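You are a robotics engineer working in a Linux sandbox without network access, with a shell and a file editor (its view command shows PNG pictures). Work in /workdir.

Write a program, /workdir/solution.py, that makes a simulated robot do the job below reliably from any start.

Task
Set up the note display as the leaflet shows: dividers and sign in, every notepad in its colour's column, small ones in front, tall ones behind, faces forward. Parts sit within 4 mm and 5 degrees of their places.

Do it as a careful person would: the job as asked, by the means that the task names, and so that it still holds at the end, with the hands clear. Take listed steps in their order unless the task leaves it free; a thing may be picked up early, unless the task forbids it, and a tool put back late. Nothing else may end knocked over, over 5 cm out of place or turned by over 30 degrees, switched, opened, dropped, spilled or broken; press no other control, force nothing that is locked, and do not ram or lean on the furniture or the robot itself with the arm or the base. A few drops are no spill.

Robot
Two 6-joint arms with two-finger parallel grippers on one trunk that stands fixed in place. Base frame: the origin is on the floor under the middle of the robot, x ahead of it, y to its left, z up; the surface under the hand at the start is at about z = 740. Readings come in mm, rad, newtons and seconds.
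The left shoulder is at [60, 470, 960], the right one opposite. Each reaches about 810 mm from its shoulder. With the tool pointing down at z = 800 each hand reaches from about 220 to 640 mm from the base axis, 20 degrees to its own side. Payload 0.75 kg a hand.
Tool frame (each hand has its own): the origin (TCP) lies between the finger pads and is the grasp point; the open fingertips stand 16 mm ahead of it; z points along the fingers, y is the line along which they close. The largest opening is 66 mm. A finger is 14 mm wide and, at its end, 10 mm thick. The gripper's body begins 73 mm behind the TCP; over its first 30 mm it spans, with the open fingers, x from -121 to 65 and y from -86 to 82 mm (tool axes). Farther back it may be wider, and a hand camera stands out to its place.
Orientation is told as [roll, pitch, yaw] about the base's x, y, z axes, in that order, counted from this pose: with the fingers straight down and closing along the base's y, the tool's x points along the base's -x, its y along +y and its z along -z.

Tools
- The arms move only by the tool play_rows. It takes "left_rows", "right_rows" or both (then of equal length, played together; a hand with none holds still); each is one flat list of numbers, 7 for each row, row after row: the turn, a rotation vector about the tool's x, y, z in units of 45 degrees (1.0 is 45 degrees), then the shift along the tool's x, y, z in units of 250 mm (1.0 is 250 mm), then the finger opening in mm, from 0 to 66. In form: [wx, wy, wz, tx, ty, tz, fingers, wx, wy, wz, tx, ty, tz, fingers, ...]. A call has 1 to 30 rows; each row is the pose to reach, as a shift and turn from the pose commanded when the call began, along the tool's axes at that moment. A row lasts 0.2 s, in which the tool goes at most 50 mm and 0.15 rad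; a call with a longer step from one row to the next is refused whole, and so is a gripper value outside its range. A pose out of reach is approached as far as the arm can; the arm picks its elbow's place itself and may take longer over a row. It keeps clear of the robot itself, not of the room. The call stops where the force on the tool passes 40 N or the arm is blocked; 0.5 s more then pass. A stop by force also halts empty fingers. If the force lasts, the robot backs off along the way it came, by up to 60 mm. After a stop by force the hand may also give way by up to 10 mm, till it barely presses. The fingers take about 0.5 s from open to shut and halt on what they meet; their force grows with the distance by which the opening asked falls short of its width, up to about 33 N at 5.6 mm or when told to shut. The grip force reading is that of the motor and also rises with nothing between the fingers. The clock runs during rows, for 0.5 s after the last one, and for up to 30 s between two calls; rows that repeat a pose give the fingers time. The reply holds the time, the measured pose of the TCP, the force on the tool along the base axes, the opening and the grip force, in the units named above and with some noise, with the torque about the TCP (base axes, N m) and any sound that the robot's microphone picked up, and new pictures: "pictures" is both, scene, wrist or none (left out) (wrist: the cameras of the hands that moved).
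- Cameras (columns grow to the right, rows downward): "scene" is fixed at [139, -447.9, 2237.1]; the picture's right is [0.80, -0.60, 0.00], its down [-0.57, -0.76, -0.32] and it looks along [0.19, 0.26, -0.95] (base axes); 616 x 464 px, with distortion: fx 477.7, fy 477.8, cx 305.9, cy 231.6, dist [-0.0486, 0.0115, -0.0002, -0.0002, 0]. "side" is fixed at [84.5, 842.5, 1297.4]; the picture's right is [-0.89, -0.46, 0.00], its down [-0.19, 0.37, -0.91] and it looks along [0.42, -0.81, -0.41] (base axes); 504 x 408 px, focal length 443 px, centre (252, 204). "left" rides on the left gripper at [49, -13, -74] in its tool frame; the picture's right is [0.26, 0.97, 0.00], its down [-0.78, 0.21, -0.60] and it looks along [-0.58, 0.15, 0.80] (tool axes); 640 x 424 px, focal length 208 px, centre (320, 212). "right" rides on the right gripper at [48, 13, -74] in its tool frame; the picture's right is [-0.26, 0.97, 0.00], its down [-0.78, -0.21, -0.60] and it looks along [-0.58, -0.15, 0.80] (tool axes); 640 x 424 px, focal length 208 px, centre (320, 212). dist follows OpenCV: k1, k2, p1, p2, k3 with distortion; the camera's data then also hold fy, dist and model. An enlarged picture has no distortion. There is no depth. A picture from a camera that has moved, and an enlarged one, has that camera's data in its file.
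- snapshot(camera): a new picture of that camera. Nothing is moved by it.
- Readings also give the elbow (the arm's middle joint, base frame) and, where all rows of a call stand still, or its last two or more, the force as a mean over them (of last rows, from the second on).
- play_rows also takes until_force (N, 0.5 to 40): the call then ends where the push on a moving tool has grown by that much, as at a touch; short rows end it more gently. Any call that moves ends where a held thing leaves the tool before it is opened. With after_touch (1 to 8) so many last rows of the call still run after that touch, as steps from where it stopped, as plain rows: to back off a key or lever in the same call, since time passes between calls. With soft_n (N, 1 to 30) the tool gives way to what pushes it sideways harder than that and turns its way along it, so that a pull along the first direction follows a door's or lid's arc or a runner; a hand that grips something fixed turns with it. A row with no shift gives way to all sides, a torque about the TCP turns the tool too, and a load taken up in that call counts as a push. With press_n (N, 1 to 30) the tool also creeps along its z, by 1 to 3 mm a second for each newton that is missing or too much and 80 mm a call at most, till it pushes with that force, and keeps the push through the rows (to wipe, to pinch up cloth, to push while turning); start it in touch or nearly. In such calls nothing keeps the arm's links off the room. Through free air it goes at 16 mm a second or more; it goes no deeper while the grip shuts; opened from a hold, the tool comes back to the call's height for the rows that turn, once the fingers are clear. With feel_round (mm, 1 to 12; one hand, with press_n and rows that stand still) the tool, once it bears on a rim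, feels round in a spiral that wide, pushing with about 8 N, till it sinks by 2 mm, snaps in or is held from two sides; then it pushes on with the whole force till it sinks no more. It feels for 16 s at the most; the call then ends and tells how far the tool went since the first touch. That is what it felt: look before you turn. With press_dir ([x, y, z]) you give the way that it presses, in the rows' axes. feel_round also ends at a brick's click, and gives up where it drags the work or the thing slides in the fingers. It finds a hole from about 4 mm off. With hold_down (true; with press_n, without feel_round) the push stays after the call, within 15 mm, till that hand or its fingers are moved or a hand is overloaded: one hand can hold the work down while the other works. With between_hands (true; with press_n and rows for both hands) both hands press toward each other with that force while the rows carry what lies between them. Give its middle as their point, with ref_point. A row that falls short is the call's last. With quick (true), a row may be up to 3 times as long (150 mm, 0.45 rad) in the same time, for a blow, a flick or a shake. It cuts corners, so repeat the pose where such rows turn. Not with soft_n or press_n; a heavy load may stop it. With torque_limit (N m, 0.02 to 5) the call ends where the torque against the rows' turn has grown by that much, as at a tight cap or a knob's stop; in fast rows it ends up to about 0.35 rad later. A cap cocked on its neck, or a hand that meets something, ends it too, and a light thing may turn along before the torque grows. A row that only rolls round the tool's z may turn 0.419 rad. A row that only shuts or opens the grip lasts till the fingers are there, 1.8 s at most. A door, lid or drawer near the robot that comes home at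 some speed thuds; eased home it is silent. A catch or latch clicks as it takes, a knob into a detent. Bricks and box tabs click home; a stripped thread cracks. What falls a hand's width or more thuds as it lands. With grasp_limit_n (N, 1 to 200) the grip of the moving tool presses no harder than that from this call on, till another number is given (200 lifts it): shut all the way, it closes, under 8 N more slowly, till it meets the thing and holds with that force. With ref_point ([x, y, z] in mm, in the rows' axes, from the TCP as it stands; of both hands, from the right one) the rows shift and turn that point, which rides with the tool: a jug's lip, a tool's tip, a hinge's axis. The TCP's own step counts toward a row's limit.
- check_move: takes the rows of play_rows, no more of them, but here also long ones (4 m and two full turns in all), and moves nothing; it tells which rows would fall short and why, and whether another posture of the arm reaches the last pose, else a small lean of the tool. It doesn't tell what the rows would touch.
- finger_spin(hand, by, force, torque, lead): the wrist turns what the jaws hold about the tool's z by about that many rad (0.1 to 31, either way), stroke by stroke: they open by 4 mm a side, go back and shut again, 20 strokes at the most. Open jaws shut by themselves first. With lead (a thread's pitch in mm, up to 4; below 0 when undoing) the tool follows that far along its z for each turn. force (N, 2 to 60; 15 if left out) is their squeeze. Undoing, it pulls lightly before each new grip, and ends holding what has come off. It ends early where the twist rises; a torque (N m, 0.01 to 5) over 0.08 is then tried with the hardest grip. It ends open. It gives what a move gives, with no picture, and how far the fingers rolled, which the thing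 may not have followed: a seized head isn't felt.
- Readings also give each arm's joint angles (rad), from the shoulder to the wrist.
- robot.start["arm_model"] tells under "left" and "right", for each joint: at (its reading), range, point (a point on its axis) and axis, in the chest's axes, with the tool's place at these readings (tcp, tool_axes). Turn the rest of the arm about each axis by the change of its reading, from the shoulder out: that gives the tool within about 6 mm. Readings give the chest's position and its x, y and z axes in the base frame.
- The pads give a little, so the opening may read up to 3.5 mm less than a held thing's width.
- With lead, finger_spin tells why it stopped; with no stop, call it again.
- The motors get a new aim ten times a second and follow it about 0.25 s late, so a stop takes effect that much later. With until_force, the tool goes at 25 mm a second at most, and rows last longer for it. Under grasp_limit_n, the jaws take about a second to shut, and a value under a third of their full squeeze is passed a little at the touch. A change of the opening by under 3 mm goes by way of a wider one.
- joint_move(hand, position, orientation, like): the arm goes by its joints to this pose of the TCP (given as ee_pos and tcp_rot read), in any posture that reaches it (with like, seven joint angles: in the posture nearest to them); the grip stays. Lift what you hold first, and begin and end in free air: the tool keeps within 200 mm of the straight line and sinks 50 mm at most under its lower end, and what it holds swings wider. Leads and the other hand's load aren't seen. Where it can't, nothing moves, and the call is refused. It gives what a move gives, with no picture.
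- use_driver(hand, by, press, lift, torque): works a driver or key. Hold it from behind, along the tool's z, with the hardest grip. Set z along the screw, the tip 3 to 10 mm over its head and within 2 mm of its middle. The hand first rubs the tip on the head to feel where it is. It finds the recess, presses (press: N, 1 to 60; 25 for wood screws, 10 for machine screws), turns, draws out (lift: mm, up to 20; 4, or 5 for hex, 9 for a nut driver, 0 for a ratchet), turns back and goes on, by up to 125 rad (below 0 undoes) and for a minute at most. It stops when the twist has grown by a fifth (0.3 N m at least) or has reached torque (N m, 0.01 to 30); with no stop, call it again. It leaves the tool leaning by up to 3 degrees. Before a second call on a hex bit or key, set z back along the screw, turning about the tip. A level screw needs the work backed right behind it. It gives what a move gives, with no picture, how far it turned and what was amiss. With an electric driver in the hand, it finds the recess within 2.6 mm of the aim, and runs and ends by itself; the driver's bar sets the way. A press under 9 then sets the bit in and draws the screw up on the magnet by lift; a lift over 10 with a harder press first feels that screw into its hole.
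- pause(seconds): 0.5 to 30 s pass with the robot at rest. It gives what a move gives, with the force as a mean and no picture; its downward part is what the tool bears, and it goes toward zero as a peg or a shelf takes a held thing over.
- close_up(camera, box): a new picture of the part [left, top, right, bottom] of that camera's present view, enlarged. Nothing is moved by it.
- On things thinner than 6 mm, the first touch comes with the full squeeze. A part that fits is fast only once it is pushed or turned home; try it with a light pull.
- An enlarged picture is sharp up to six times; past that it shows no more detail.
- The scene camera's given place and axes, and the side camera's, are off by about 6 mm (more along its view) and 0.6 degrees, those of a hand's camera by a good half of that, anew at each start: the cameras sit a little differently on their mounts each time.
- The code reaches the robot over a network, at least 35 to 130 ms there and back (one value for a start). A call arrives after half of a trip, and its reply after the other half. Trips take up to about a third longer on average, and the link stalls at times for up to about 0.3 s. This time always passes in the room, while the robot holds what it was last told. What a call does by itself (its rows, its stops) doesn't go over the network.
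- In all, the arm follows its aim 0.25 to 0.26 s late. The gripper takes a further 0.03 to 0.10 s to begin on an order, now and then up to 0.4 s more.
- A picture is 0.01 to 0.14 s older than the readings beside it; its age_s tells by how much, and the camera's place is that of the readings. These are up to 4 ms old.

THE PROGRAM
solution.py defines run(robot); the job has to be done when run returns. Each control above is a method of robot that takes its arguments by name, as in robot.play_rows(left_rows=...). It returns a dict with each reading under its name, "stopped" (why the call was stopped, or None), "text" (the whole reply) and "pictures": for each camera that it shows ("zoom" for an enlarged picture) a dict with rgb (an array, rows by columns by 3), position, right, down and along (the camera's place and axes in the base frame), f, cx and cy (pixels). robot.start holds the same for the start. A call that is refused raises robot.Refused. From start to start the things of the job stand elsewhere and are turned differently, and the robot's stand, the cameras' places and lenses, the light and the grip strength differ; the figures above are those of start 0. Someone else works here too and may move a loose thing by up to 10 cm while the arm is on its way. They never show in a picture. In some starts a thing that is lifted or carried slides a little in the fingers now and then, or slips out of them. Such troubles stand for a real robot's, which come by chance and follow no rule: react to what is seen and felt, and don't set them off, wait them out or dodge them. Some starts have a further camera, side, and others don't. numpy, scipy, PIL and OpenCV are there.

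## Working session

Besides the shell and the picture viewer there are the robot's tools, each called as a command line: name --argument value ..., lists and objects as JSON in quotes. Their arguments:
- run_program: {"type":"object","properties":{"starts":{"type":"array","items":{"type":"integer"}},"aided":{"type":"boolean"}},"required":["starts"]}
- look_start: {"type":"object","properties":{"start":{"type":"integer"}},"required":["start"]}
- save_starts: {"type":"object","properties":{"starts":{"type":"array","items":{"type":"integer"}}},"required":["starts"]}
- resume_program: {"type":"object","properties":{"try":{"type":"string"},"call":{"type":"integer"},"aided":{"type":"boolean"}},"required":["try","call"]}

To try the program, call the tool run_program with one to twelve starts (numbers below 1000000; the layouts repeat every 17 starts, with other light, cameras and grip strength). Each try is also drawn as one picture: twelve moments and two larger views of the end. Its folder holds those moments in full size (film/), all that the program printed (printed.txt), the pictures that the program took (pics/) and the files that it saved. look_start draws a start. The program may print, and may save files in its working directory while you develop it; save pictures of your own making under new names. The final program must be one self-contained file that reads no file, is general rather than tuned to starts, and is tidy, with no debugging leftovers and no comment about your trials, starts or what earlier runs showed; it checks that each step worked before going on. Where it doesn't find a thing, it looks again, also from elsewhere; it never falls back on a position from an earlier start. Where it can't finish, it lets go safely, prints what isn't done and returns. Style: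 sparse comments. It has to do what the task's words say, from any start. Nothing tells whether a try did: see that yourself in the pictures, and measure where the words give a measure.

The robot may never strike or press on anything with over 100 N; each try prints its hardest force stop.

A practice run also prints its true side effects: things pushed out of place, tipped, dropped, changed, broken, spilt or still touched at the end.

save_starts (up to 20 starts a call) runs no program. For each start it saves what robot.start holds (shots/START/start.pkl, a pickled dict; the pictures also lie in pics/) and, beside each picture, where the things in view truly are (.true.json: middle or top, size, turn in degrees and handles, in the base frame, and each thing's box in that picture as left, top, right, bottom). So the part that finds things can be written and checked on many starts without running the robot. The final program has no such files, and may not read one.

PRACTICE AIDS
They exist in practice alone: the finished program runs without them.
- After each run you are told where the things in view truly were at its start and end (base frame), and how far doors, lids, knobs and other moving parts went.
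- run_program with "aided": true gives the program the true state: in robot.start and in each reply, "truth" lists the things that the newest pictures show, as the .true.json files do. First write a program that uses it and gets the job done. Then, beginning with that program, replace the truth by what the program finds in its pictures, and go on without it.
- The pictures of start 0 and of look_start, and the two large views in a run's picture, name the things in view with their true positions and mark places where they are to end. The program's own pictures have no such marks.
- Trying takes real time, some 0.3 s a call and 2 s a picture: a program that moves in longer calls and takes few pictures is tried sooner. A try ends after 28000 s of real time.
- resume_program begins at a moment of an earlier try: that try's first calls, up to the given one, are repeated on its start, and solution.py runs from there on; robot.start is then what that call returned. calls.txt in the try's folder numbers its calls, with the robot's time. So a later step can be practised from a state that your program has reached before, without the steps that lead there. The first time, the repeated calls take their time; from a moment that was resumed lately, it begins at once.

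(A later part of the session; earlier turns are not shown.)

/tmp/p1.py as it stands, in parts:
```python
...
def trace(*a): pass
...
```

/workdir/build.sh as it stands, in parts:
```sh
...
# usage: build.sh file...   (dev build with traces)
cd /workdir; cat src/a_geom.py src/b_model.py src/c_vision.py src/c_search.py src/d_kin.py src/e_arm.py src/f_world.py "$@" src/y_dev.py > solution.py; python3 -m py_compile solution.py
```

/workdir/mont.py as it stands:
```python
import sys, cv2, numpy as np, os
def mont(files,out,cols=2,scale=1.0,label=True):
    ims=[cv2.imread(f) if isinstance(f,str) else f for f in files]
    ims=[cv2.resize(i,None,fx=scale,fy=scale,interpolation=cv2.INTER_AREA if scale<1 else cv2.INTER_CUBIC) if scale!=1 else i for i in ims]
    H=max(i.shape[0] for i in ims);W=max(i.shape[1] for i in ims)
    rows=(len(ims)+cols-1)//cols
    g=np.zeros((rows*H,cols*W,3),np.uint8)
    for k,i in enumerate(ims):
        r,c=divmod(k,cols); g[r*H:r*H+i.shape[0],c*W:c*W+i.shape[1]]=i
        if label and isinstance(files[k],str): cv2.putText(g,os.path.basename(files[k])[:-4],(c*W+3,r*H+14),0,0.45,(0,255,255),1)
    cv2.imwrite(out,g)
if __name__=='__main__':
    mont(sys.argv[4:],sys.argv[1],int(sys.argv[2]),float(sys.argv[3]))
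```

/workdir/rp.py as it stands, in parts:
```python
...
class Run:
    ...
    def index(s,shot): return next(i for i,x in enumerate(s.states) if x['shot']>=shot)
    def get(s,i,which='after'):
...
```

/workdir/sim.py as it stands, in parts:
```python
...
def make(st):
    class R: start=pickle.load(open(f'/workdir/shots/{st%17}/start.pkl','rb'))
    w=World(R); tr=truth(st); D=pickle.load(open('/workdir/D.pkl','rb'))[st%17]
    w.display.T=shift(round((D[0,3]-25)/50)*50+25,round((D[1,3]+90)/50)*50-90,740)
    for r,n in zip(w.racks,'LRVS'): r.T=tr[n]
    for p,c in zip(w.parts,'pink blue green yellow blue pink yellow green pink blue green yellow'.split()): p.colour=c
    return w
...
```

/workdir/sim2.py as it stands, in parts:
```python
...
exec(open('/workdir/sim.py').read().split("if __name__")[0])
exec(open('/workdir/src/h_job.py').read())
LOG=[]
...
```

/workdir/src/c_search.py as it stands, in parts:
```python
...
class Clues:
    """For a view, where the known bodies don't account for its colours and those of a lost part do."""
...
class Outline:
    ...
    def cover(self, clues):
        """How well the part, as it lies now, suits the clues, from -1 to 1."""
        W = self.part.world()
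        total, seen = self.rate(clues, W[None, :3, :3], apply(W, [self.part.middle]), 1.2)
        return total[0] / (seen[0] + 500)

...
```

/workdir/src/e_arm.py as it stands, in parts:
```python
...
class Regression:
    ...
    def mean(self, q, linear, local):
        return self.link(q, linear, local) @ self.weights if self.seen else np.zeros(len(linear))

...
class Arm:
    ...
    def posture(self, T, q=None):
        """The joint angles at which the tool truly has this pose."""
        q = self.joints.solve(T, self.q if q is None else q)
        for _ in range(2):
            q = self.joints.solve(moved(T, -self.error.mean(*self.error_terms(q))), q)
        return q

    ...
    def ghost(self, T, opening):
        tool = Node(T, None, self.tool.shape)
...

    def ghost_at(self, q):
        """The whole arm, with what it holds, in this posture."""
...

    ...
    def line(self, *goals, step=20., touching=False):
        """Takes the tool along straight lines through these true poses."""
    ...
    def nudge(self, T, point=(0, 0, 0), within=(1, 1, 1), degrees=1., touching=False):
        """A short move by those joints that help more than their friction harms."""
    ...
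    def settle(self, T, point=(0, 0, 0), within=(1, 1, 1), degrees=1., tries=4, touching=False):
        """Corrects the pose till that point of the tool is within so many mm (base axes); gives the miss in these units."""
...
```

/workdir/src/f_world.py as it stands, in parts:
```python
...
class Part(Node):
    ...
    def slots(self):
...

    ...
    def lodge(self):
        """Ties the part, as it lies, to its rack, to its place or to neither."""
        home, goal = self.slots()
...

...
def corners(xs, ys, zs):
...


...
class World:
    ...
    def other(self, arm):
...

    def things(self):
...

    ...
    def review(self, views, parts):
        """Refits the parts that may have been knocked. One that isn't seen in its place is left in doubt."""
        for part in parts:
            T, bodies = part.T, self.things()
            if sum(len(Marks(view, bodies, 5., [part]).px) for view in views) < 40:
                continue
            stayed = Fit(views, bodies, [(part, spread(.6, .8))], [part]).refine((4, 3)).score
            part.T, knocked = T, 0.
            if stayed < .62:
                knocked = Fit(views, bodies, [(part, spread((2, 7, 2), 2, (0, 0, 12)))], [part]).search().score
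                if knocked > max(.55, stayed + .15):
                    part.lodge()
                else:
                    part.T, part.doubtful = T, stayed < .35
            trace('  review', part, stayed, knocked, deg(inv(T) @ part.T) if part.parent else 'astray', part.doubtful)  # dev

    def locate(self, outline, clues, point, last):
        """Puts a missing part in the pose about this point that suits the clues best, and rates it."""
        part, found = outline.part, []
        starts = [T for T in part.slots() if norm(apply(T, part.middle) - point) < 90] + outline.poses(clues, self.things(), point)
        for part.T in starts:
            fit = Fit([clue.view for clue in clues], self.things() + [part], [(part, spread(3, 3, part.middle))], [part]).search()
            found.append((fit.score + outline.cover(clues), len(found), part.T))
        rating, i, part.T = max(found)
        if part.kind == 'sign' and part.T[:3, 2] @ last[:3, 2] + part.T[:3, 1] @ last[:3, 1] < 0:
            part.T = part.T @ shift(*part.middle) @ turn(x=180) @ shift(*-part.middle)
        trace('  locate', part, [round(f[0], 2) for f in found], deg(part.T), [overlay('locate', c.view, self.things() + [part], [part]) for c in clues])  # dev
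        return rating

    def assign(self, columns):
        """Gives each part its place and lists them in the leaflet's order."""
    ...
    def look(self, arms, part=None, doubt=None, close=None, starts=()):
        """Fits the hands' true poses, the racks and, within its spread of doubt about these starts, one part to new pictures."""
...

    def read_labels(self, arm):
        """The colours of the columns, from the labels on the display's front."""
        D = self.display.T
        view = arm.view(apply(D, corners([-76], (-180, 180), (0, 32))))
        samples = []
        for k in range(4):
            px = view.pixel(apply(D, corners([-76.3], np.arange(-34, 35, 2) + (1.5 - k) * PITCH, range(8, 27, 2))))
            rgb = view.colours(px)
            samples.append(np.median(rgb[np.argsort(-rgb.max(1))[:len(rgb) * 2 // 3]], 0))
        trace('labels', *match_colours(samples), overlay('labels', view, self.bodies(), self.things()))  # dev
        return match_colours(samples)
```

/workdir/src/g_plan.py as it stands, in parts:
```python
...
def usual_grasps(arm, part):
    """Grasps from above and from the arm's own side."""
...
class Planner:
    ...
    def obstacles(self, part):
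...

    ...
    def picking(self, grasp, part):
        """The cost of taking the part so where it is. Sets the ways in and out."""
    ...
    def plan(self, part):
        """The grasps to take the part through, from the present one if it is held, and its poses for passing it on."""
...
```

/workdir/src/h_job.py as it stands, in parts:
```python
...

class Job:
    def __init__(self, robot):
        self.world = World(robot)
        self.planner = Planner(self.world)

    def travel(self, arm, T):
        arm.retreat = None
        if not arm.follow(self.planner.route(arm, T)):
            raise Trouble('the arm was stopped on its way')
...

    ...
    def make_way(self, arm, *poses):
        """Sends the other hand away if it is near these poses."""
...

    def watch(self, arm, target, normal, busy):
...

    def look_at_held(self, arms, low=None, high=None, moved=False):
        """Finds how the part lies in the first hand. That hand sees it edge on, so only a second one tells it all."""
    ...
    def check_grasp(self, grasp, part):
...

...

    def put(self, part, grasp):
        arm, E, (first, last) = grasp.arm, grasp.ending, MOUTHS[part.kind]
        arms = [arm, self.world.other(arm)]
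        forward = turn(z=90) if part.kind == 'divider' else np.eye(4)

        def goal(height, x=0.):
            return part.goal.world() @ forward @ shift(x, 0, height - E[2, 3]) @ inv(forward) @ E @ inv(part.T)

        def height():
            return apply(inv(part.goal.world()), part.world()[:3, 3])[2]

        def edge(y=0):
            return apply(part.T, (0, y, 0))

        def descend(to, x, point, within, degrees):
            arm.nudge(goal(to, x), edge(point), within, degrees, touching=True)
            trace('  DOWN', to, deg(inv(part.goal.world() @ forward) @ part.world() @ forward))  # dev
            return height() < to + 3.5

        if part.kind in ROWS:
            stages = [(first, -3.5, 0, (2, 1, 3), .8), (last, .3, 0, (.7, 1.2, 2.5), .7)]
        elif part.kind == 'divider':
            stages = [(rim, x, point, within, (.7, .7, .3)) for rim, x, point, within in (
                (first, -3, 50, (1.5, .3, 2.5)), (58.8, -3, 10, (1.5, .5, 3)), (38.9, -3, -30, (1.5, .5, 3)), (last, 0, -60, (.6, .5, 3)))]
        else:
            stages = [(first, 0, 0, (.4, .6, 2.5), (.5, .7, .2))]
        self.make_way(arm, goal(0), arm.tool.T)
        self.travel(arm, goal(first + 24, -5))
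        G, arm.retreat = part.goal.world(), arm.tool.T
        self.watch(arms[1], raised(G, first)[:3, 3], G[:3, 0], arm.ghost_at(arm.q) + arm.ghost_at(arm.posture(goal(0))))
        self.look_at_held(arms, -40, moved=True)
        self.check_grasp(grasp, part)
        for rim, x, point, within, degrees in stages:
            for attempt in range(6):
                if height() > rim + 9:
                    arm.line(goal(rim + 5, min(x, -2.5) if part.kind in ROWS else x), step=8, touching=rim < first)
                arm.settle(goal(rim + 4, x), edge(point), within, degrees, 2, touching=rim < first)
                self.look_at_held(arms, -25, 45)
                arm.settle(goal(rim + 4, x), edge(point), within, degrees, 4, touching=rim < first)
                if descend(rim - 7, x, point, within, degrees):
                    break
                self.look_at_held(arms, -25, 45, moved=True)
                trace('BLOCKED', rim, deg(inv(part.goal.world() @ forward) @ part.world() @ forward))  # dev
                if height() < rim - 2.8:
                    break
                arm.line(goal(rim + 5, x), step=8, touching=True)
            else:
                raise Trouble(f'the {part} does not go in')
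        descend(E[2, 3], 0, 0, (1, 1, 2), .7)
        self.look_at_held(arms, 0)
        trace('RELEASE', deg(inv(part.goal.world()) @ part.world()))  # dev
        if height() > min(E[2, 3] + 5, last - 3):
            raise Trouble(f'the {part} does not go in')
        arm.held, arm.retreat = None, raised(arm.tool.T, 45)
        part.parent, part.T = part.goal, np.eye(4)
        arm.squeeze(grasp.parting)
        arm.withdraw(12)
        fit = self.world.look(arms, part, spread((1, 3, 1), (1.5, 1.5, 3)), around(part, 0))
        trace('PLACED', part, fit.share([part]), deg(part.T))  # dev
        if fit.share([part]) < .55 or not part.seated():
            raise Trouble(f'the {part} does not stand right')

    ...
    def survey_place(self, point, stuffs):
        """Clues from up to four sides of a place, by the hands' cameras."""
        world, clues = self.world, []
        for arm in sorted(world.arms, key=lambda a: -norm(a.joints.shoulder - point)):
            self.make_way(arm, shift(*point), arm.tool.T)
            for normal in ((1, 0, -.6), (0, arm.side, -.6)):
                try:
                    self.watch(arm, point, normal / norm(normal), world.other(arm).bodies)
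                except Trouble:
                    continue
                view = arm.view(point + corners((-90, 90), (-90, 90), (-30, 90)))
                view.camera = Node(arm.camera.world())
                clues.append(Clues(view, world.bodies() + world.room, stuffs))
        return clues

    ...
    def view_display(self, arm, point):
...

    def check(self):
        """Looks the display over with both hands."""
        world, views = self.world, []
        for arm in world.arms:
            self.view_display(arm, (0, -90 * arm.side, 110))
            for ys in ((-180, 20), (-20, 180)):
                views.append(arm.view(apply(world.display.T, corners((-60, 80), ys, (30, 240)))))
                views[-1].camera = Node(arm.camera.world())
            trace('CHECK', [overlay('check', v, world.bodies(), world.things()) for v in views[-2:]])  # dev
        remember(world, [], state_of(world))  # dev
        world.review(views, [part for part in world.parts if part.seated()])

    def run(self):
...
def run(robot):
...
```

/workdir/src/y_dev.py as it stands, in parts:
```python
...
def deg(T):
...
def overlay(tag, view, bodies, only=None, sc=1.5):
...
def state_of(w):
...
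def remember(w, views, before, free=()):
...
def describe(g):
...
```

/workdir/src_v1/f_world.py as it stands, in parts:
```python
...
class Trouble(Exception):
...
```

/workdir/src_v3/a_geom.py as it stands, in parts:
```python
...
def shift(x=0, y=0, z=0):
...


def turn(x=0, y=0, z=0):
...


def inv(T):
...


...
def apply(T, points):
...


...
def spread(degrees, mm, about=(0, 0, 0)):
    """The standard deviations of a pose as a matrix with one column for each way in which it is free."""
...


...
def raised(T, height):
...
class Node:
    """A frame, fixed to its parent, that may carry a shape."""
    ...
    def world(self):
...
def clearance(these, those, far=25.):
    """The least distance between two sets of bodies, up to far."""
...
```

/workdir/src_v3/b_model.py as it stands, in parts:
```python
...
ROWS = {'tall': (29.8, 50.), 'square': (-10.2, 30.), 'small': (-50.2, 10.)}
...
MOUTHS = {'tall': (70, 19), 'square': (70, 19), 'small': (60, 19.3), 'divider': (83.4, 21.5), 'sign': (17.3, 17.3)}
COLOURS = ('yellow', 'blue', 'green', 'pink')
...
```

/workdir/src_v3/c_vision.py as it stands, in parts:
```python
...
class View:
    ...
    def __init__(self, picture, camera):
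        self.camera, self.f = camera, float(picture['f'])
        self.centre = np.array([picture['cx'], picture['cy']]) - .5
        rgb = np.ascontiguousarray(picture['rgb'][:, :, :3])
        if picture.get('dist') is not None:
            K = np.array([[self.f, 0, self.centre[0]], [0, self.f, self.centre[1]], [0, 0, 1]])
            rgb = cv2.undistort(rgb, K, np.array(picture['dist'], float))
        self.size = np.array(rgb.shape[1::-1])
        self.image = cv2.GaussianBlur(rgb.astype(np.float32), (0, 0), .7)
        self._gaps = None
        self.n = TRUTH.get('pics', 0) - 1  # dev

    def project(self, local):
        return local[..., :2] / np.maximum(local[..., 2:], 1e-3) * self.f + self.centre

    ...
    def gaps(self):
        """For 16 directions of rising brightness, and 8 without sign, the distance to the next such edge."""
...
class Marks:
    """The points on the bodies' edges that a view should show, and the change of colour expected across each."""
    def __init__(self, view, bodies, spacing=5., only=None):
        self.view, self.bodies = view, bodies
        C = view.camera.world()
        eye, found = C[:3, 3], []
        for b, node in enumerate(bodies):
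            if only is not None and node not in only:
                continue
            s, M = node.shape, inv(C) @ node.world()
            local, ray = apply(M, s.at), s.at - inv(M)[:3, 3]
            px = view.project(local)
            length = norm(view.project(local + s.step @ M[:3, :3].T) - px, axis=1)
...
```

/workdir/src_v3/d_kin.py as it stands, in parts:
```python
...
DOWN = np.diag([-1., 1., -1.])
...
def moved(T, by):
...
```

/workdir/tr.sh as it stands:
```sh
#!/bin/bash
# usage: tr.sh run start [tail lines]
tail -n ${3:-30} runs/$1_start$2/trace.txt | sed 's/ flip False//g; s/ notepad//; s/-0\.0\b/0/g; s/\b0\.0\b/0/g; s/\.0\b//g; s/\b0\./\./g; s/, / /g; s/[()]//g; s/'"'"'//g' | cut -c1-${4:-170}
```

View /workdir/v/m.png

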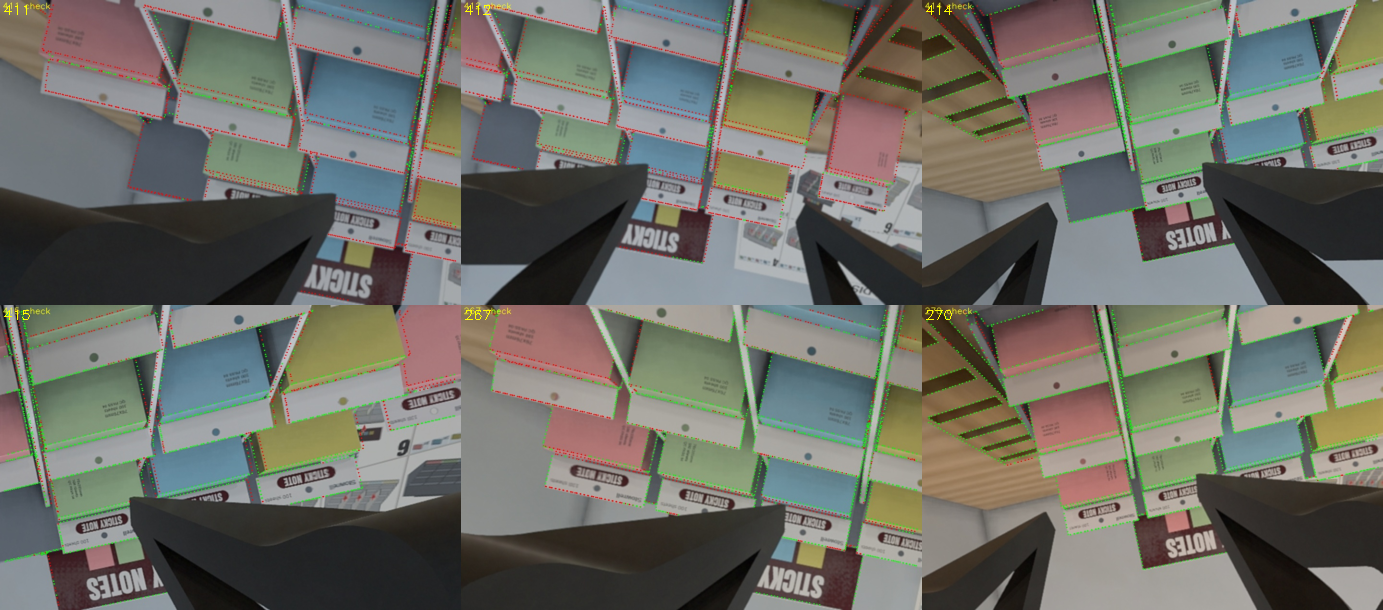

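```bash
cd /workdir; ./tr.sh 020 1 100000 | grep -B95 -m1 'TROUBLE the blue small' | grep -vE 'wider|route|arrived' | sed -E 's/^  look (l|r)[a-z]* ([.0-9]*) \[[^]]*\] \[([.0-9]*) .*(T\[[^]]*\]|T\?)\] /\1 \2 \3 \4 /' | cut -c1-110 | tail -62 | paste -sd'|' | fold -w 220; ./tr.sh 020 1 100000 | grep 'PLAN blue small'
```

```text
r .8 .81 T[-.9 -.5 .5] 315|l .75 .8 T[-.9 -.5 .5] 316|  settled 0 [-.1 .1 .1 -1.5 0 -1.9]|  DOWN 53 [.3 -4.7 0 -2.6 -.8 55.4]|  settled 2 [-.2 .6 .2 .1 -.6 1.7]|r .79 .79 T[-.7 -.7 -.5] 317|l .75 .79 T[-.7 -.7 -.5] 318| 
 settled 4 [-.5 1.2 .3 -.2 -.2 1.5]|  DOWN 12.3 [.4 -6 -.3 .8 1 15]|  DOWN 4 [.3 -5.8 -.2 .9 .8 6.7]|r .78 .78 T[-.8 -.1 -.5] 319|l .76 .81 T[-.8 -.1 -.5] 320|RELEASE [.4 -5.9 -.1 1 1.6 7]|r .8 .83 T[-.7 -.6 -.4] 321|l .
76 .84 T[-.7 -.6 -.4] 322|PLACED yellow small .84 [0 .2 0 1.1 1.8 -.1]|clock 1570.8 cpu 677.7 call 1008|PLAN blue small 5.47 |l tilt -40 lean -3 roll 1 th .5 at [1 10 60] [-4.5 4]|l .72 .72 T[-1.7 -1.3 -.2] 323|  settled
 0 [0 .3 -.1 -1.1 -.5 .1]|  settled 1 [.1 .2 -.5 -.5 -1 -.3]|CLOSED blue small 0 31.3 [-.2 -.2 -.2 .6 -.4 -.4]|l .73 .77 T[-2.1 -.9 -.8] 324|  settled 1 [0 -.1 .1 -.5 .2 -2]|  settled 0 [.3 .1 .2 .2 1.1 -.9]|l .74 .76 T[
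-1 -1.9 -.1] 325|  post right 1.17 [431.4 -89.1 810] [257 -104.4 923.3]|  look right .79 [0 .1 0 -.1 -.9 -.3] [] 326|l .77 .71 T[-.9 0 .6] 327|r .81 .81 T[-.9 0 .6] 328|INHAND 31.5 [-.2 -.3 .1 -.1 -.2 -.6]|  settled 1 [-
.3 0 0 .1 -.3 1.8]|l .76 .72 T[-.4 -.5 .2] 329|r .8 .82 T[-.4 -.5 .2] 330|  settled 0 [-.1 .2 .2 -.7 .3 -1.6]|  DOWN 53 [-.2 -4.8 -.3 -2.9 -1 54]|  settled 1 [.2 .6 -.3 .3 .2 -.7]|l .68 .71 T[-1.1 .1 .6] 331|r .8 .78 T[-
1.1 .1 .6] 332|  settled 4 [-.3 .5 -.8 -1.3 -.9 -.1]|  DOWN 12.3 [-.4 -5.4 .2 2.4 -1.8 18.3]|l .7 .68 T[-.3 -.5 .4] 333|r .79 .78 T[-.3 -.5 .4] 334|BLOCKED 19.3 [-.5 -4.9 0 1.3 -2.6 17.8]|  settled 1 [-.1 .2 .3 -.2 -.1 -
2.3]|l .66 .67 T[-.8 -.1 -.1] 335|r .79 .82 T[-.8 -.1 -.1] 336|  settled 0 [-.3 .5 .3 -.6 -.3 -1]|  DOWN 12.3 [-.4 -4.8 0 1.7 -2.8 17.5]|l .71 .69 T[-.1 -.6 -.1] 337|r .79 .82 T[-.1 -.6 -.1] 338|BLOCKED 19.3 [-.4 -4.6 -.
2 1.3 -2.7 18.4]|  settled 2 [-.7 -.4 0 2.1 -1.2 3.5]|l .7 .7 T[-.7 -.6 -.3] 339|r .79 .81 T[-.7 -.6 -.3] 340|  settled 3 [-.5 .2 0 .2 -.6 .9]|  DOWN 12.3 [.2 -4.8 -.2 -.4 1.3 12.2]|  DOWN 4 [-.6 -5.2 -.2 -.2 -2.7 10.1]|
l .69 .63 T[.3 -.4 .1] 341|r .79 .84 T[.3 -.4 .1] 342|RELEASE [-.6 -5.8 -.3 .5 -2.6 9.6]|TROUBLE the blue small does not go in [31.8 0 0 65.9] [431.9 -91.7 759.6] call 1082
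PLAN blue small 5.47 |l tilt -40 lean -3 roll 1 th .5 at [1 10 60] [-4.5 4]
PLAN blue small 4.4 |l tilt -41 lean -3 roll 1 th .3 at [1 10 62] [-4.5 4]
```

```bash
cd /workdir; grep clock runs/020_start7/trace.txt | tail -1; ls runs/020_start7/pics/*.png | wc -l; python3 - <<'E'
def sub(f,a,b,n=1):
    s=open(f).read(); assert s.count(a)>=1,(f,a); open(f,'w').write(s.replace(a,b) if n==0 else s.replace(a,b,n))
f='src/c_vision.py'
sub(f,"        self._gaps = None\n","        self._gaps, self.hiders = None, []\n")
sub(f,"    def project(self, local):",'''    def freeze(self, arms):
        """Keeps the camera and the arms as they are now, so that the view holds after they have moved."""
        self.camera = Node(self.camera.world())
        self.hiders = [Node(node.world(), None, node.shape) for arm in arms for node in arm.bodies]
        return self

    def project(self, local):''')
sub(f,"""        self.view, self.bodies = view, bodies
        C = view.camera.world()""","""        self.view, self.bodies = view, bodies + view.hiders
        bodies, C = self.bodies, view.camera.world()""")
f='src/f_world.py'
sub(f,"if knocked > max(.55, stayed + .15):","if knocked > max(.6, stayed + .2):")
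sub(f,"""            found.append((fit.score + outline.cover(clues), len(found), part.T))""","""            found.append((fit.score + outline.cover(clues) + .2 * any(part.near(T, 3, 3) for T in part.slots()), len(found), part.T))""")
sub(f,'''    def read_labels(self''','''    def still_view(self, arm, points):
        """A close view of these points whose camera has been fitted to it, as a list that is empty if that failed."""
        fit = self.look([arm], close=lambda: points)
        return [fit.views[1].freeze(self.arms)] if fit.good else []

    def read_labels(self''')
f='src/h_job.py'
sub(f,"""                view = arm.view(point + corners((-90, 90), (-90, 90), (-30, 90)))
                view.camera = Node(arm.camera.world())
                clues.append(Clues(view, world.bodies() + world.room, stuffs))
""","""                clues += [Clues(view, world.bodies() + world.room, stuffs)
                          for view in world.still_view(arm, point + corners((-90, 90), (-90, 90), (-30, 90)))]
""")
sub(f,"""            self.view_display(arm, (0, -90 * arm.side, 110))
            for ys in ((-180, 20), (-20, 180)):
                views.append(arm.view(apply(world.display.T, corners((-60, 80), ys, (30, 240)))))
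                views[-1].camera = Node(arm.camera.world())
            trace('CHECK', [overlay('check', v, world.bodies(), world.things()) for v in views[-2:]])  # dev
        remember(world, [], state_of(world))  # dev
""","""            self.view_display(arm, (0, -70 * arm.side, 190))
            views += world.still_view(arm, apply(world.display.T, corners((-60, 80), (20 * arm.side, -180 * arm.side), (30, 240))))
        trace('CHECK', [overlay('check', v, world.things(), world.things()) for v in views])  # dev
""")
s=open(f).read()
a=s.index("    def put(self"); b=s.index("        arm.held, arm.retreat = None, raised(arm.tool.T, 45)")
s=s[:a]+'''    def put(self, part, grasp):
        """Lowers the part past one rim after the other, looking before each, and lets it go."""
        arm, E, (first, last) = grasp.arm, grasp.ending, MOUTHS[part.kind]
        arms, G = [arm, self.world.other(arm)], part.goal.world()
        stages = rims(part, grasp)

        def goal(height, offset=np.eye(4)):
            return G @ shift(z=height - E[2, 3]) @ offset @ E @ inv(part.T)

        def height(y=0):
            return apply(inv(G) @ part.world(), (0, y, 0))[2]

        def descend(to, offset, y, within, degrees):
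            arm.nudge(goal(to, offset), apply(part.T, (0, y, 0)), within, degrees, touching=True)
            trace('  DOWN', to, height(y), deg(inv(G) @ part.world()))  # dev
            return height(y) < to + 3.5

        self.make_way(arm, goal(0), arm.tool.T)
        self.travel(arm, shift(-2) @ goal(first + 24, stages[0][1]))
        arm.retreat = arm.tool.T
        self.watch(arms[1], raised(G, first)[:3, 3], G[:3, 0], arm.ghost_at(arm.q) + arm.ghost_at(arm.posture(goal(0))))
        self.look_at_held(arms, -40, moved=True)
        self.check_grasp(grasp, part)
        for k, (rim, above, below, y, within, degrees) in enumerate(stages):
            for attempt in range(6):
                if height(y) > rim + 9:
                    arm.line(shift(-2.8 * (part.kind in ROWS and k > 0)) @ goal(rim + 5, above), step=8, touching=k > 0)
                arm.settle(goal(rim + 4, above), apply(part.T, (0, y, 0)), within, degrees, 2, touching=k > 0)
                self.look_at_held(arms, -25, 45)
                arm.settle(goal(rim + 4, above), apply(part.T, (0, y, 0)), within, degrees, 4, touching=k > 0)
                if descend(rim - 7, below, y, within, degrees):
                    break
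                self.look_at_held(arms, -25, 45, moved=True)
                trace('BLOCKED', part.kind, k, rim, height(y), deg(inv(G) @ part.world()))  # dev
                if height(y) < rim - 2.8 or descend(rim - 6, below, y, within, degrees) and self.is_below(arms, lambda: height(y), rim - 2.8):
                    break
                arm.line(goal(rim + 5, above), step=8, touching=True)
            else:
                raise Trouble(f'the {part} does not go in')
        for attempt in range(3):
            descend(E[2, 3], np.eye(4), 0, (1, 1, 2), .7)
            self.look_at_held(arms, 0, moved=attempt > 0)
            if height() < min(E[2, 3] + 5, last - 3):
                break
        else:
            raise Trouble(f'the {part} does not go in')
        trace('RELEASE', deg(inv(G) @ part.world()))  # dev
'''+s[b:]
s=s.replace('''                self.look_at_held(arms, -25, 45, moved=True)
                trace('BLOCKED', part.kind, k, rim, height(y), deg(inv(G) @ part.world()))  # dev
                if height(y) < rim - 2.8 or descend(rim - 6, below, y, within, degrees) and self.is_below(arms, lambda: height(y), rim - 2.8):
                    break
''','''                self.look_at_held(arms, -25, 45, moved=True)
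                trace('BLOCKED', part.kind, k, rim, height(y), deg(inv(G) @ part.world()))  # dev
                if height(y) > rim - 2.8 and descend(rim - 7, below, y, within, degrees):
                    self.look_at_held(arms, -25, 45, moved=True)
                    trace('SLID IN', height(y))  # dev
                if height(y) < rim - 2.8:
                    break
''')
s=s.replace('''class Job:''','''def rims(part, grasp):
    """For each rim that the part meets on its way down: its height, the part's offsets above and below it, the y of the
    point that meets it, and that point's tolerances in mm and degrees. The sign goes in with one corner first."""
    first, last = MOUTHS[part.kind]
    if part.kind in ROWS:
        return [(first, shift(-3.5), shift(-3.5), 0, (2, 1, 3), .8), (last, shift(.3), shift(.3), 0, (.7, 1.2, 2.5), .7)]
    if part.kind == 'divider':
        return [(rim, shift(y=x), shift(y=x), y, within, (.7, .7, .3)) for rim, x, y, within in (
            (first, -3, 50, (1.5, .3, 2.5)), (58.8, -3, 10, (1.5, .5, 3)), (38.9, -3, -30, (1.5, .5, 3)), (last, 0, -60, (.6, .5, 3)))]
    k = np.sign(grasp.T[1, 3] - .1 * grasp.arm.side)
    y = k * part.shape.hi[1]
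    near, far = (shift(y=corner + by * k) @ turn(x=-3 * k) @ shift(y=-corner) for corner, by in ((y, -1.5), (-y, .8)))
    return [(first, near, near, y, (.35, 1.2, 2.5), (.7, .9, .5)), (first, far, shift(y=.8 * k), -y, (.7, .6, 2.5), (.5, .9, .4))]


class Job:''',1)
open(f,'w').write(s)
E
./build.sh src/g_plan.py src/h_job.py; python3 chk.py; cat > /tmp/p2.py <<'E'
import sys; sys.argv=['x']
exec(open('/workdir/sim.py').read().split("if __name__")[0])
w=make(1); P=Planner(w); order=w.assign(COLOURS)
for n,part in enumerate(order):
    if n in (4,8,13):
      for lean,where in ((8,0),(-8,0),(-8,1)):
        t=time.time(); part.parent=None; part.T=part.slots()[where]@shift(z=10)@turn(y=lean)@shift(z=-10); part.lodge()
        try: g=P.plan(part)[0][0]; print('    ',g.entry.round(2),g.exit.round(),round(time.time()-t,1))
        except Trouble as e: print(e,lean,where,round(time.time()-t,1))
    part.parent,part.T=part.goal,np.eye(4)
E
python3 /tmp/p2.py | cut -c1-150
```

```text
clock 1450.1 cpu 523.67 call 1049
526
unused globals {'run', 'pad_shape', 'T00'}
unused methods {'__str__', '__getattr__'}
unread attrs {'source'}
no grasp found for the blue tall notepad 8 0 0.7
PLAN blue tall notepad 10.41 |l tilt -60 lean 0 roll 1 th 0.5 at [5, 10, 115] |r tilt 40 lean 0 roll -1 th 0.5 at [5, -20, 110] [0.0, 1.5] [369.9, -56
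     [-0.07  0.87  0.5 ] [ 0.  0. 44.] 6.7
PLAN blue tall notepad 0.22 |r tilt 40 lean 0 roll -1 th 0.5 at [5, 10, 110] [0.0, 1.5]
     [-0.11 -0.64  0.76] [ 0.  0. 88.] 1.3
PLAN blue square notepad 6.73 |r tilt 10 lean -4 roll -1 th 0.5 at [1, -10, 83] [-1.9, 2.5]
     [ 0.22 -0.16  0.96] [ 0.  0. 44.] 4.8
PLAN blue square notepad 7.2 |r tilt 10 lean -4 roll -1 th 0.5 at [1, -10, 83] [-1.9, 2.5]
     [0. 0. 1.] [ 0.  0. 44.] 3.9
PLAN blue square notepad 0.88 |r tilt 10 lean -4 roll -1 th 0.5 at [1, -10, 83] [-1.9, 2.5]
     [0. 0. 1.] [ 0.  0. 88.] 5.3
PLAN green small notepad 7.38 |r tilt 0 lean -4 roll -1 th 0.5 at [1, 0, 58] [-2.5, 2.5]
     [0.21 0.02 0.98] [ 0.  0. 44.] 7.7
PLAN green small notepad 7.38 |r tilt 0 lean -4 roll -1 th 0.5 at [1, 0, 58] [-2.5, 2.5]
     [0. 0. 1.] [ 0.  0. 44.] 8.4
PLAN green small notepad 1.54 |r tilt 0 lean -4 roll -1 th 0.5 at [1, 0, 58] [-2.5, 2.5]
     [0. 0. 1.] [ 0.  0. 77.] 7.2
```

```bash
cd /workdir; cat > /tmp/p3.py <<'E'
import sys; sys.argv=['x']
exec(open('/workdir/sim.py').read().split("if __name__")[0])
w=make(1); P=Planner(w); order=w.assign(COLOURS)
for part in order[:4]: part.parent,part.T=part.goal,np.eye(4)
part=order[4]; part.parent=None; part.T=part.slots()[0]@shift(z=10)@turn(y=8)@shift(z=-10); part.lodge()
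for g in usual_grasps(w.left,part)[::5]:
    T=part.world()@g.T; h=g.arm.ghost(T,g.opening)
    print(describe(g),round(clearance(h,P.obstacles(part),10),1),round(P.picking(g,part),1))
E
python3 /tmp/p3.py | cut -c1-150
cat > /tmp/prof.py <<'E'
import sys; sys.argv=['x']
exec(open('/workdir/rp.py').read())
def trace(*a): pass
def overlay(*a,**k): return 0
def remember(*a): pass
import cProfile,pstats
r=Run('020',7)
def go():
  for i in range(20,len(r.states),9):
    w,views,free=r.get(i,'before'); cams=list(dict.fromkeys(v.camera for v in views)); arms=[a for c in cams for a in w.arms if a.camera is c]
    if not arms: continue
    for a in arms:
        vs=[v for v in views if v.camera is a.camera]; a.view=(lambda vs: lambda p=None: vs[0 if p is None else -1])(vs)
        a.doubt=lambda: spread(.6,1.6); a.learn=lambda L:None
    part=[n for n,L in free if isinstance(n,Part)]
    w.look(arms,part[0] if part else None,free[-1][1] if part else None,(lambda:0) if len(views)>len(arms) else None)
cProfile.run('go()','/tmp/prof'); print(len(range(20,len(r.states),9)),len(r.states))
pstats.Stats('/tmp/prof').sort_stats('cumtime').print_stats(22)
E
python3 /tmp/prof.py | grep -v '^$' | cut -c1-130 | tail -27
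```

```text
|l tilt 0 lean 0 roll 1 th 0.5 at [5, -10, 108] -0.9 inf
|l tilt 0 lean 0 roll -1 th 0.5 at [5, 10, 108] -0.9 inf
|l tilt -10 lean 0 roll 1 th 0.5 at [5, 0, 108] -1.1 inf
|l tilt -10 lean 0 roll -1 th 0.5 at [5, 20, 108] -1.5 inf
|l tilt -20 lean 0 roll 1 th 0.5 at [5, 10, 109] -2.3 inf
|l tilt -30 lean 0 roll 1 th 0.5 at [5, 0, 110] -3.2 inf
|l tilt -40 lean 0 roll 1 th 0.5 at [5, 10, 110] -5.3 inf
|l tilt -50 lean 0 roll 1 th 0.5 at [5, 20, 113] -1.5 inf
|l tilt -20 lean 0 roll 1 th 9.3 at [0, 8, 85] -10.3 inf
|l tilt -30 lean 0 roll 1 th 9.3 at [0, 22, 85] -4.4 inf
|l tilt -50 lean 0 roll 1 th 9.3 at [0, 16, 85] -3.9 inf
Mon Dec 21 15:22:01 2026    /tmp/prof
         12123377 function calls (12004207 primitive calls) in 43.768 seconds
   Ordered by: cumulative time
   List reduced from 368 to 22 due to restriction <22>
   ncalls  tottime  percall  cumtime  percall filename:lineno(function)
        1    0.000    0.000   43.773   43.773 {built-in method builtins.exec}
        1    0.001    0.001   43.773   43.773 <string>:1(<module>)
        1    0.013    0.013   43.772   43.772 /tmp/prof.py:8(go)
       17    0.003    0.000   37.579    2.211 <string>:232(look)
      150    0.368    0.002   25.438    0.170 <string>:269(refine)
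      300    0.012    0.000   22.817    0.076 <string>:224(marks)
      720    1.623    0.002   22.805    0.032 <string>:114(__init__)
       17    0.000    0.000   19.820    1.166 <string>:313(best_fit)
       17    0.002    0.000   19.817    1.166 <string>:298(search)
     2160    6.589    0.003   17.516    0.008 <string>:79(cast)
       24    0.001    0.000   12.156    0.507 <string>:215(align)
       17    0.058    0.003   12.063    0.710 <string>:228(guesses)
       60    0.415    0.007   11.017    0.184 <string>:242(rate)
      168    6.520    0.039   10.061    0.060 <string>:50(gaps)
   223649    9.995    0.000    9.995    0.000 {method 'reduce' of 'numpy.ufunc' objects}
       17    0.004    0.000    6.181    0.364 <string>:14(get)
       17    0.002    0.000    5.518    0.325 <string>:46(__init__)
       34    0.003    0.000    5.513    0.162 <string>:49(__init__)
      102    0.648    0.006    5.198    0.051 <string>:119(__init__)
   102558    0.094    0.000    4.314    0.000 {method 'max' of 'numpy.ndarray' objects}
```

```bash
cd /workdir; cat > /tmp/eq.py <<'E'
import sys; sys.argv=['x']
exec(open('/workdir/rp.py').read())
r=Run('020',7); w,views,free=r.get(90)
new=[(Marks(v,w.bodies()),v.gaps().copy()) for v in views]
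s=open('/workdir/src_v3/c_vision.py').read(); exec(s); w,views,free=r.get(90)
for (m,g),v in zip(new,views):
    o=Marks(v,w.bodies()); print(len(m.px),len(o.px),np.abs(m.change-o.change).max() if len(m.px)==len(o.px) else '', np.abs(g.astype(int)-v.gaps()).mean())
E
python3 /tmp/eq.py; cat > src/t_short.py <<'E'

_assign = World.assign
def assign(self, columns):
    order = _assign(self, columns)
    return [order[k] for k in (1, 6, 12, 15)]
World.assign = assign
E
./build.sh src/g_plan.py src/h_job.py src/t_short.py
```

```text
1841 1841 0.0 0.09448006401162252
```

run_program --starts '[6,4]'

```text
start 6: the program ran to its end; ended at 523 s after 441 calls; force stops 0; side effects: none; picture: runs/021_start6/film.png
truly, at the start (base frame, mm): small bagged notepad middle [385.0, 159.0, 784.0], turned -85.0 degrees; small bagged notepad middle [425.0, 162.0, 784.0], turned -85.0 degrees; square bagged notepad middle [464.0, 166.0, 796.0], turned -85.0 degrees; square bagged notepad middle [504.0, 169.0, 796.0], turned -85.0 degrees; tall bagged notepad middle [544.0, 172.0, 812.0], turned -85.0 degrees; tall bagged notepad middle [584.0, 176.0, 812.0], turned -85.0 degrees; small bagged notepad middle [363.0, -338.0, 784.0], turned -89.0 degrees; small bagged notepad middle [403.0, -338.0, 784.0], turned -89.0 degrees; square bagged notepad middle [443.0, -337.0, 796.0], turned -89.0 degrees; square bagged notepad middle [483.0, -337.0, 796.0], turned -89.0 degrees; tall bagged notepad middle [523.0, -336.0, 812.0], turned -89.0 degrees; tall bagged notepad middle [563.0, -335.0, 812.0], turned -89.0 degrees; display divider middle [602.0, -476.0, 805.0], turned -101.0 degrees; display divider middle [597.0, -505.0, 805.0], turned -101.0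 degrees; display divider middle [591.0, -535.0, 805.0], turned -101.0 degrees; header sign middle [511.0, 326.0, 788.0], turned 7.0 degrees
truly, at the end (base frame, mm): small bagged notepad middle [385.0, 159.0, 784.0], turned -85.0 degrees; small bagged notepad middle [475.0, -46.0, 788.0], turned -90.0 degrees; square bagged notepad middle [464.0, 166.0, 796.0], turned -85.0 degrees; square bagged notepad middle [504.0, 169.0, 796.0], turned -85.0 degrees; tall bagged notepad middle [544.0, 172.0, 812.0], turned -85.0 degrees; tall bagged notepad middle [556.0, -220.0, 856.0], turned -90.0 degrees; small bagged notepad middle [363.0, -338.0, 784.0], turned -89.0 degrees; small bagged notepad middle [403.0, -338.0, 784.0], turned -89.0 degrees; square bagged notepad middle [443.0, -337.0, 796.0], turned -89.0 degrees; square bagged notepad middle [483.0, -337.0, 796.0], turned -89.0 degrees; tall bagged notepad middle [523.0, -336.0, 812.0], turned -89.0 degrees; tall bagged notepad middle [563.0, -335.0, 812.0], turned -89.0 degrees; display divider middle [602.0, -476.0, 805.0], turned -101.0 degrees; display divider middle [523.0, -90.0, 809.0], turned -90.0 degrees; display divider middle [591.0, -535.0, 805.0], turned -101.0 degrees; header sign middle [603.0, -91.0, 937.0], turned -90.0 degrees
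Not done: the pink small notepad (it is not in its place)
Not done: the green square notepad (it is not in its place)
Not done: the yellow square notepad (it is not in its place)
Not done: the blue tall notepad (it is not in its place)
Not done: the yellow small notepad (it is not in its place)
Not done: the green small notepad (it is not in its place)
Not done: the pink square notepad (it is not in its place)
Not done: the blue square notepad (it is not in its place)
Not done: the green tall notepad (it is not in its place)
Not done: the yellow tall notepad (it is not in its place)
Not done: the divider (it is not in its place)
Not done: the divider (it is not in its place)

start 4: the program ran to its end; ended at 416 s after 341 calls; force stops 0; side effects: none; picture: runs/021_start4/film.png
truly, at the start (base frame, mm): small bagged notepad middle [313.0, 175.0, 784.0], turned -91.0 degrees; small bagged notepad middle [353.0, 174.0, 784.0], turned -91.0 degrees; square bagged notepad middle [393.0, 173.0, 796.0], turned -91.0 degrees; square bagged notepad middle [433.0, 172.0, 796.0], turned -91.0 degrees; tall bagged notepad middle [473.0, 171.0, 812.0], turned -91.0 degrees; tall bagged notepad middle [513.0, 170.0, 812.0], turned -91.0 degrees; small bagged notepad middle [314.0, -357.0, 784.0], turned -84.0 degrees; small bagged notepad middle [354.0, -353.0, 784.0], turned -84.0 degrees; square bagged notepad middle [394.0, -349.0, 796.0], turned -84.0 degrees; square bagged notepad middle [434.0, -345.0, 796.0], turned -84.0 degrees; tall bagged notepad middle [474.0, -341.0, 812.0], turned -84.0 degrees; tall bagged notepad middle [513.0, -336.0, 812.0], turned -84.0 degrees; display divider middle [469.0, -482.0, 805.0], turned -63.0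 degrees; display divider middle [483.0, -509.0, 805.0], turned -63.0 degrees; display divider middle [497.0, -535.0, 805.0], turned -63.0 degrees; header sign middle [373.0, 290.0, 788.0], turned 2.0 degrees
truly, at the end (base frame, mm): small bagged notepad middle [313.0, 175.0, 784.0], turned -91.0 degrees; small bagged notepad middle [426.0, -47.0, 788.0], turned -90.0 degrees; square bagged notepad middle [393.0, 173.0, 796.0], turned -91.0 degrees; square bagged notepad middle [433.0, 172.0, 796.0], turned -91.0 degrees; tall bagged notepad middle [473.0, 171.0, 812.0], turned -91.0 degrees; tall bagged notepad middle [506.0, -222.0, 856.0], turned -91.0 degrees; small bagged notepad middle [314.0, -357.0, 784.0], turned -84.0 degrees; small bagged notepad middle [354.0, -353.0, 784.0], turned -84.0 degrees; square bagged notepad middle [394.0, -349.0, 796.0], turned -84.0 degrees; square bagged notepad middle [434.0, -345.0, 796.0], turned -84.0 degrees; tall bagged notepad middle [474.0, -341.0, 812.0], turned -84.0 degrees; tall bagged notepad middle [513.0, -336.0, 812.0], turned -84.0 degrees; display divider middle [469.0, -482.0, 805.0], turned -63.0 degrees; display divider middle [475.0, -90.0, 809.0], turned -90.0 degrees; display divider middle [497.0, -535.0, 805.0], turned -63.0 degrees; header sign middle [552.0, -90.0, 937.0], turned -90.0 degrees
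Not done: the pink small notepad (it is not in its place)
Not done: the green square notepad (it is not in its place)
Not done: the yellow square notepad (it is not in its place)
Not done: the blue tall notepad (it is not in its place)
Not done: the yellow small notepad (it is not in its place)
Not done: the green small notepad (it is not in its place)
Not done: the pink square notepad (it is not in its place)
Not done: the blue square notepad (it is not in its place)
Not done: the green tall notepad (it is not in its place)
Not done: the yellow tall notepad (it is not in its place)
Not done: the divider (it is not in its place)
Not done: the divider (it is not in its place)
```

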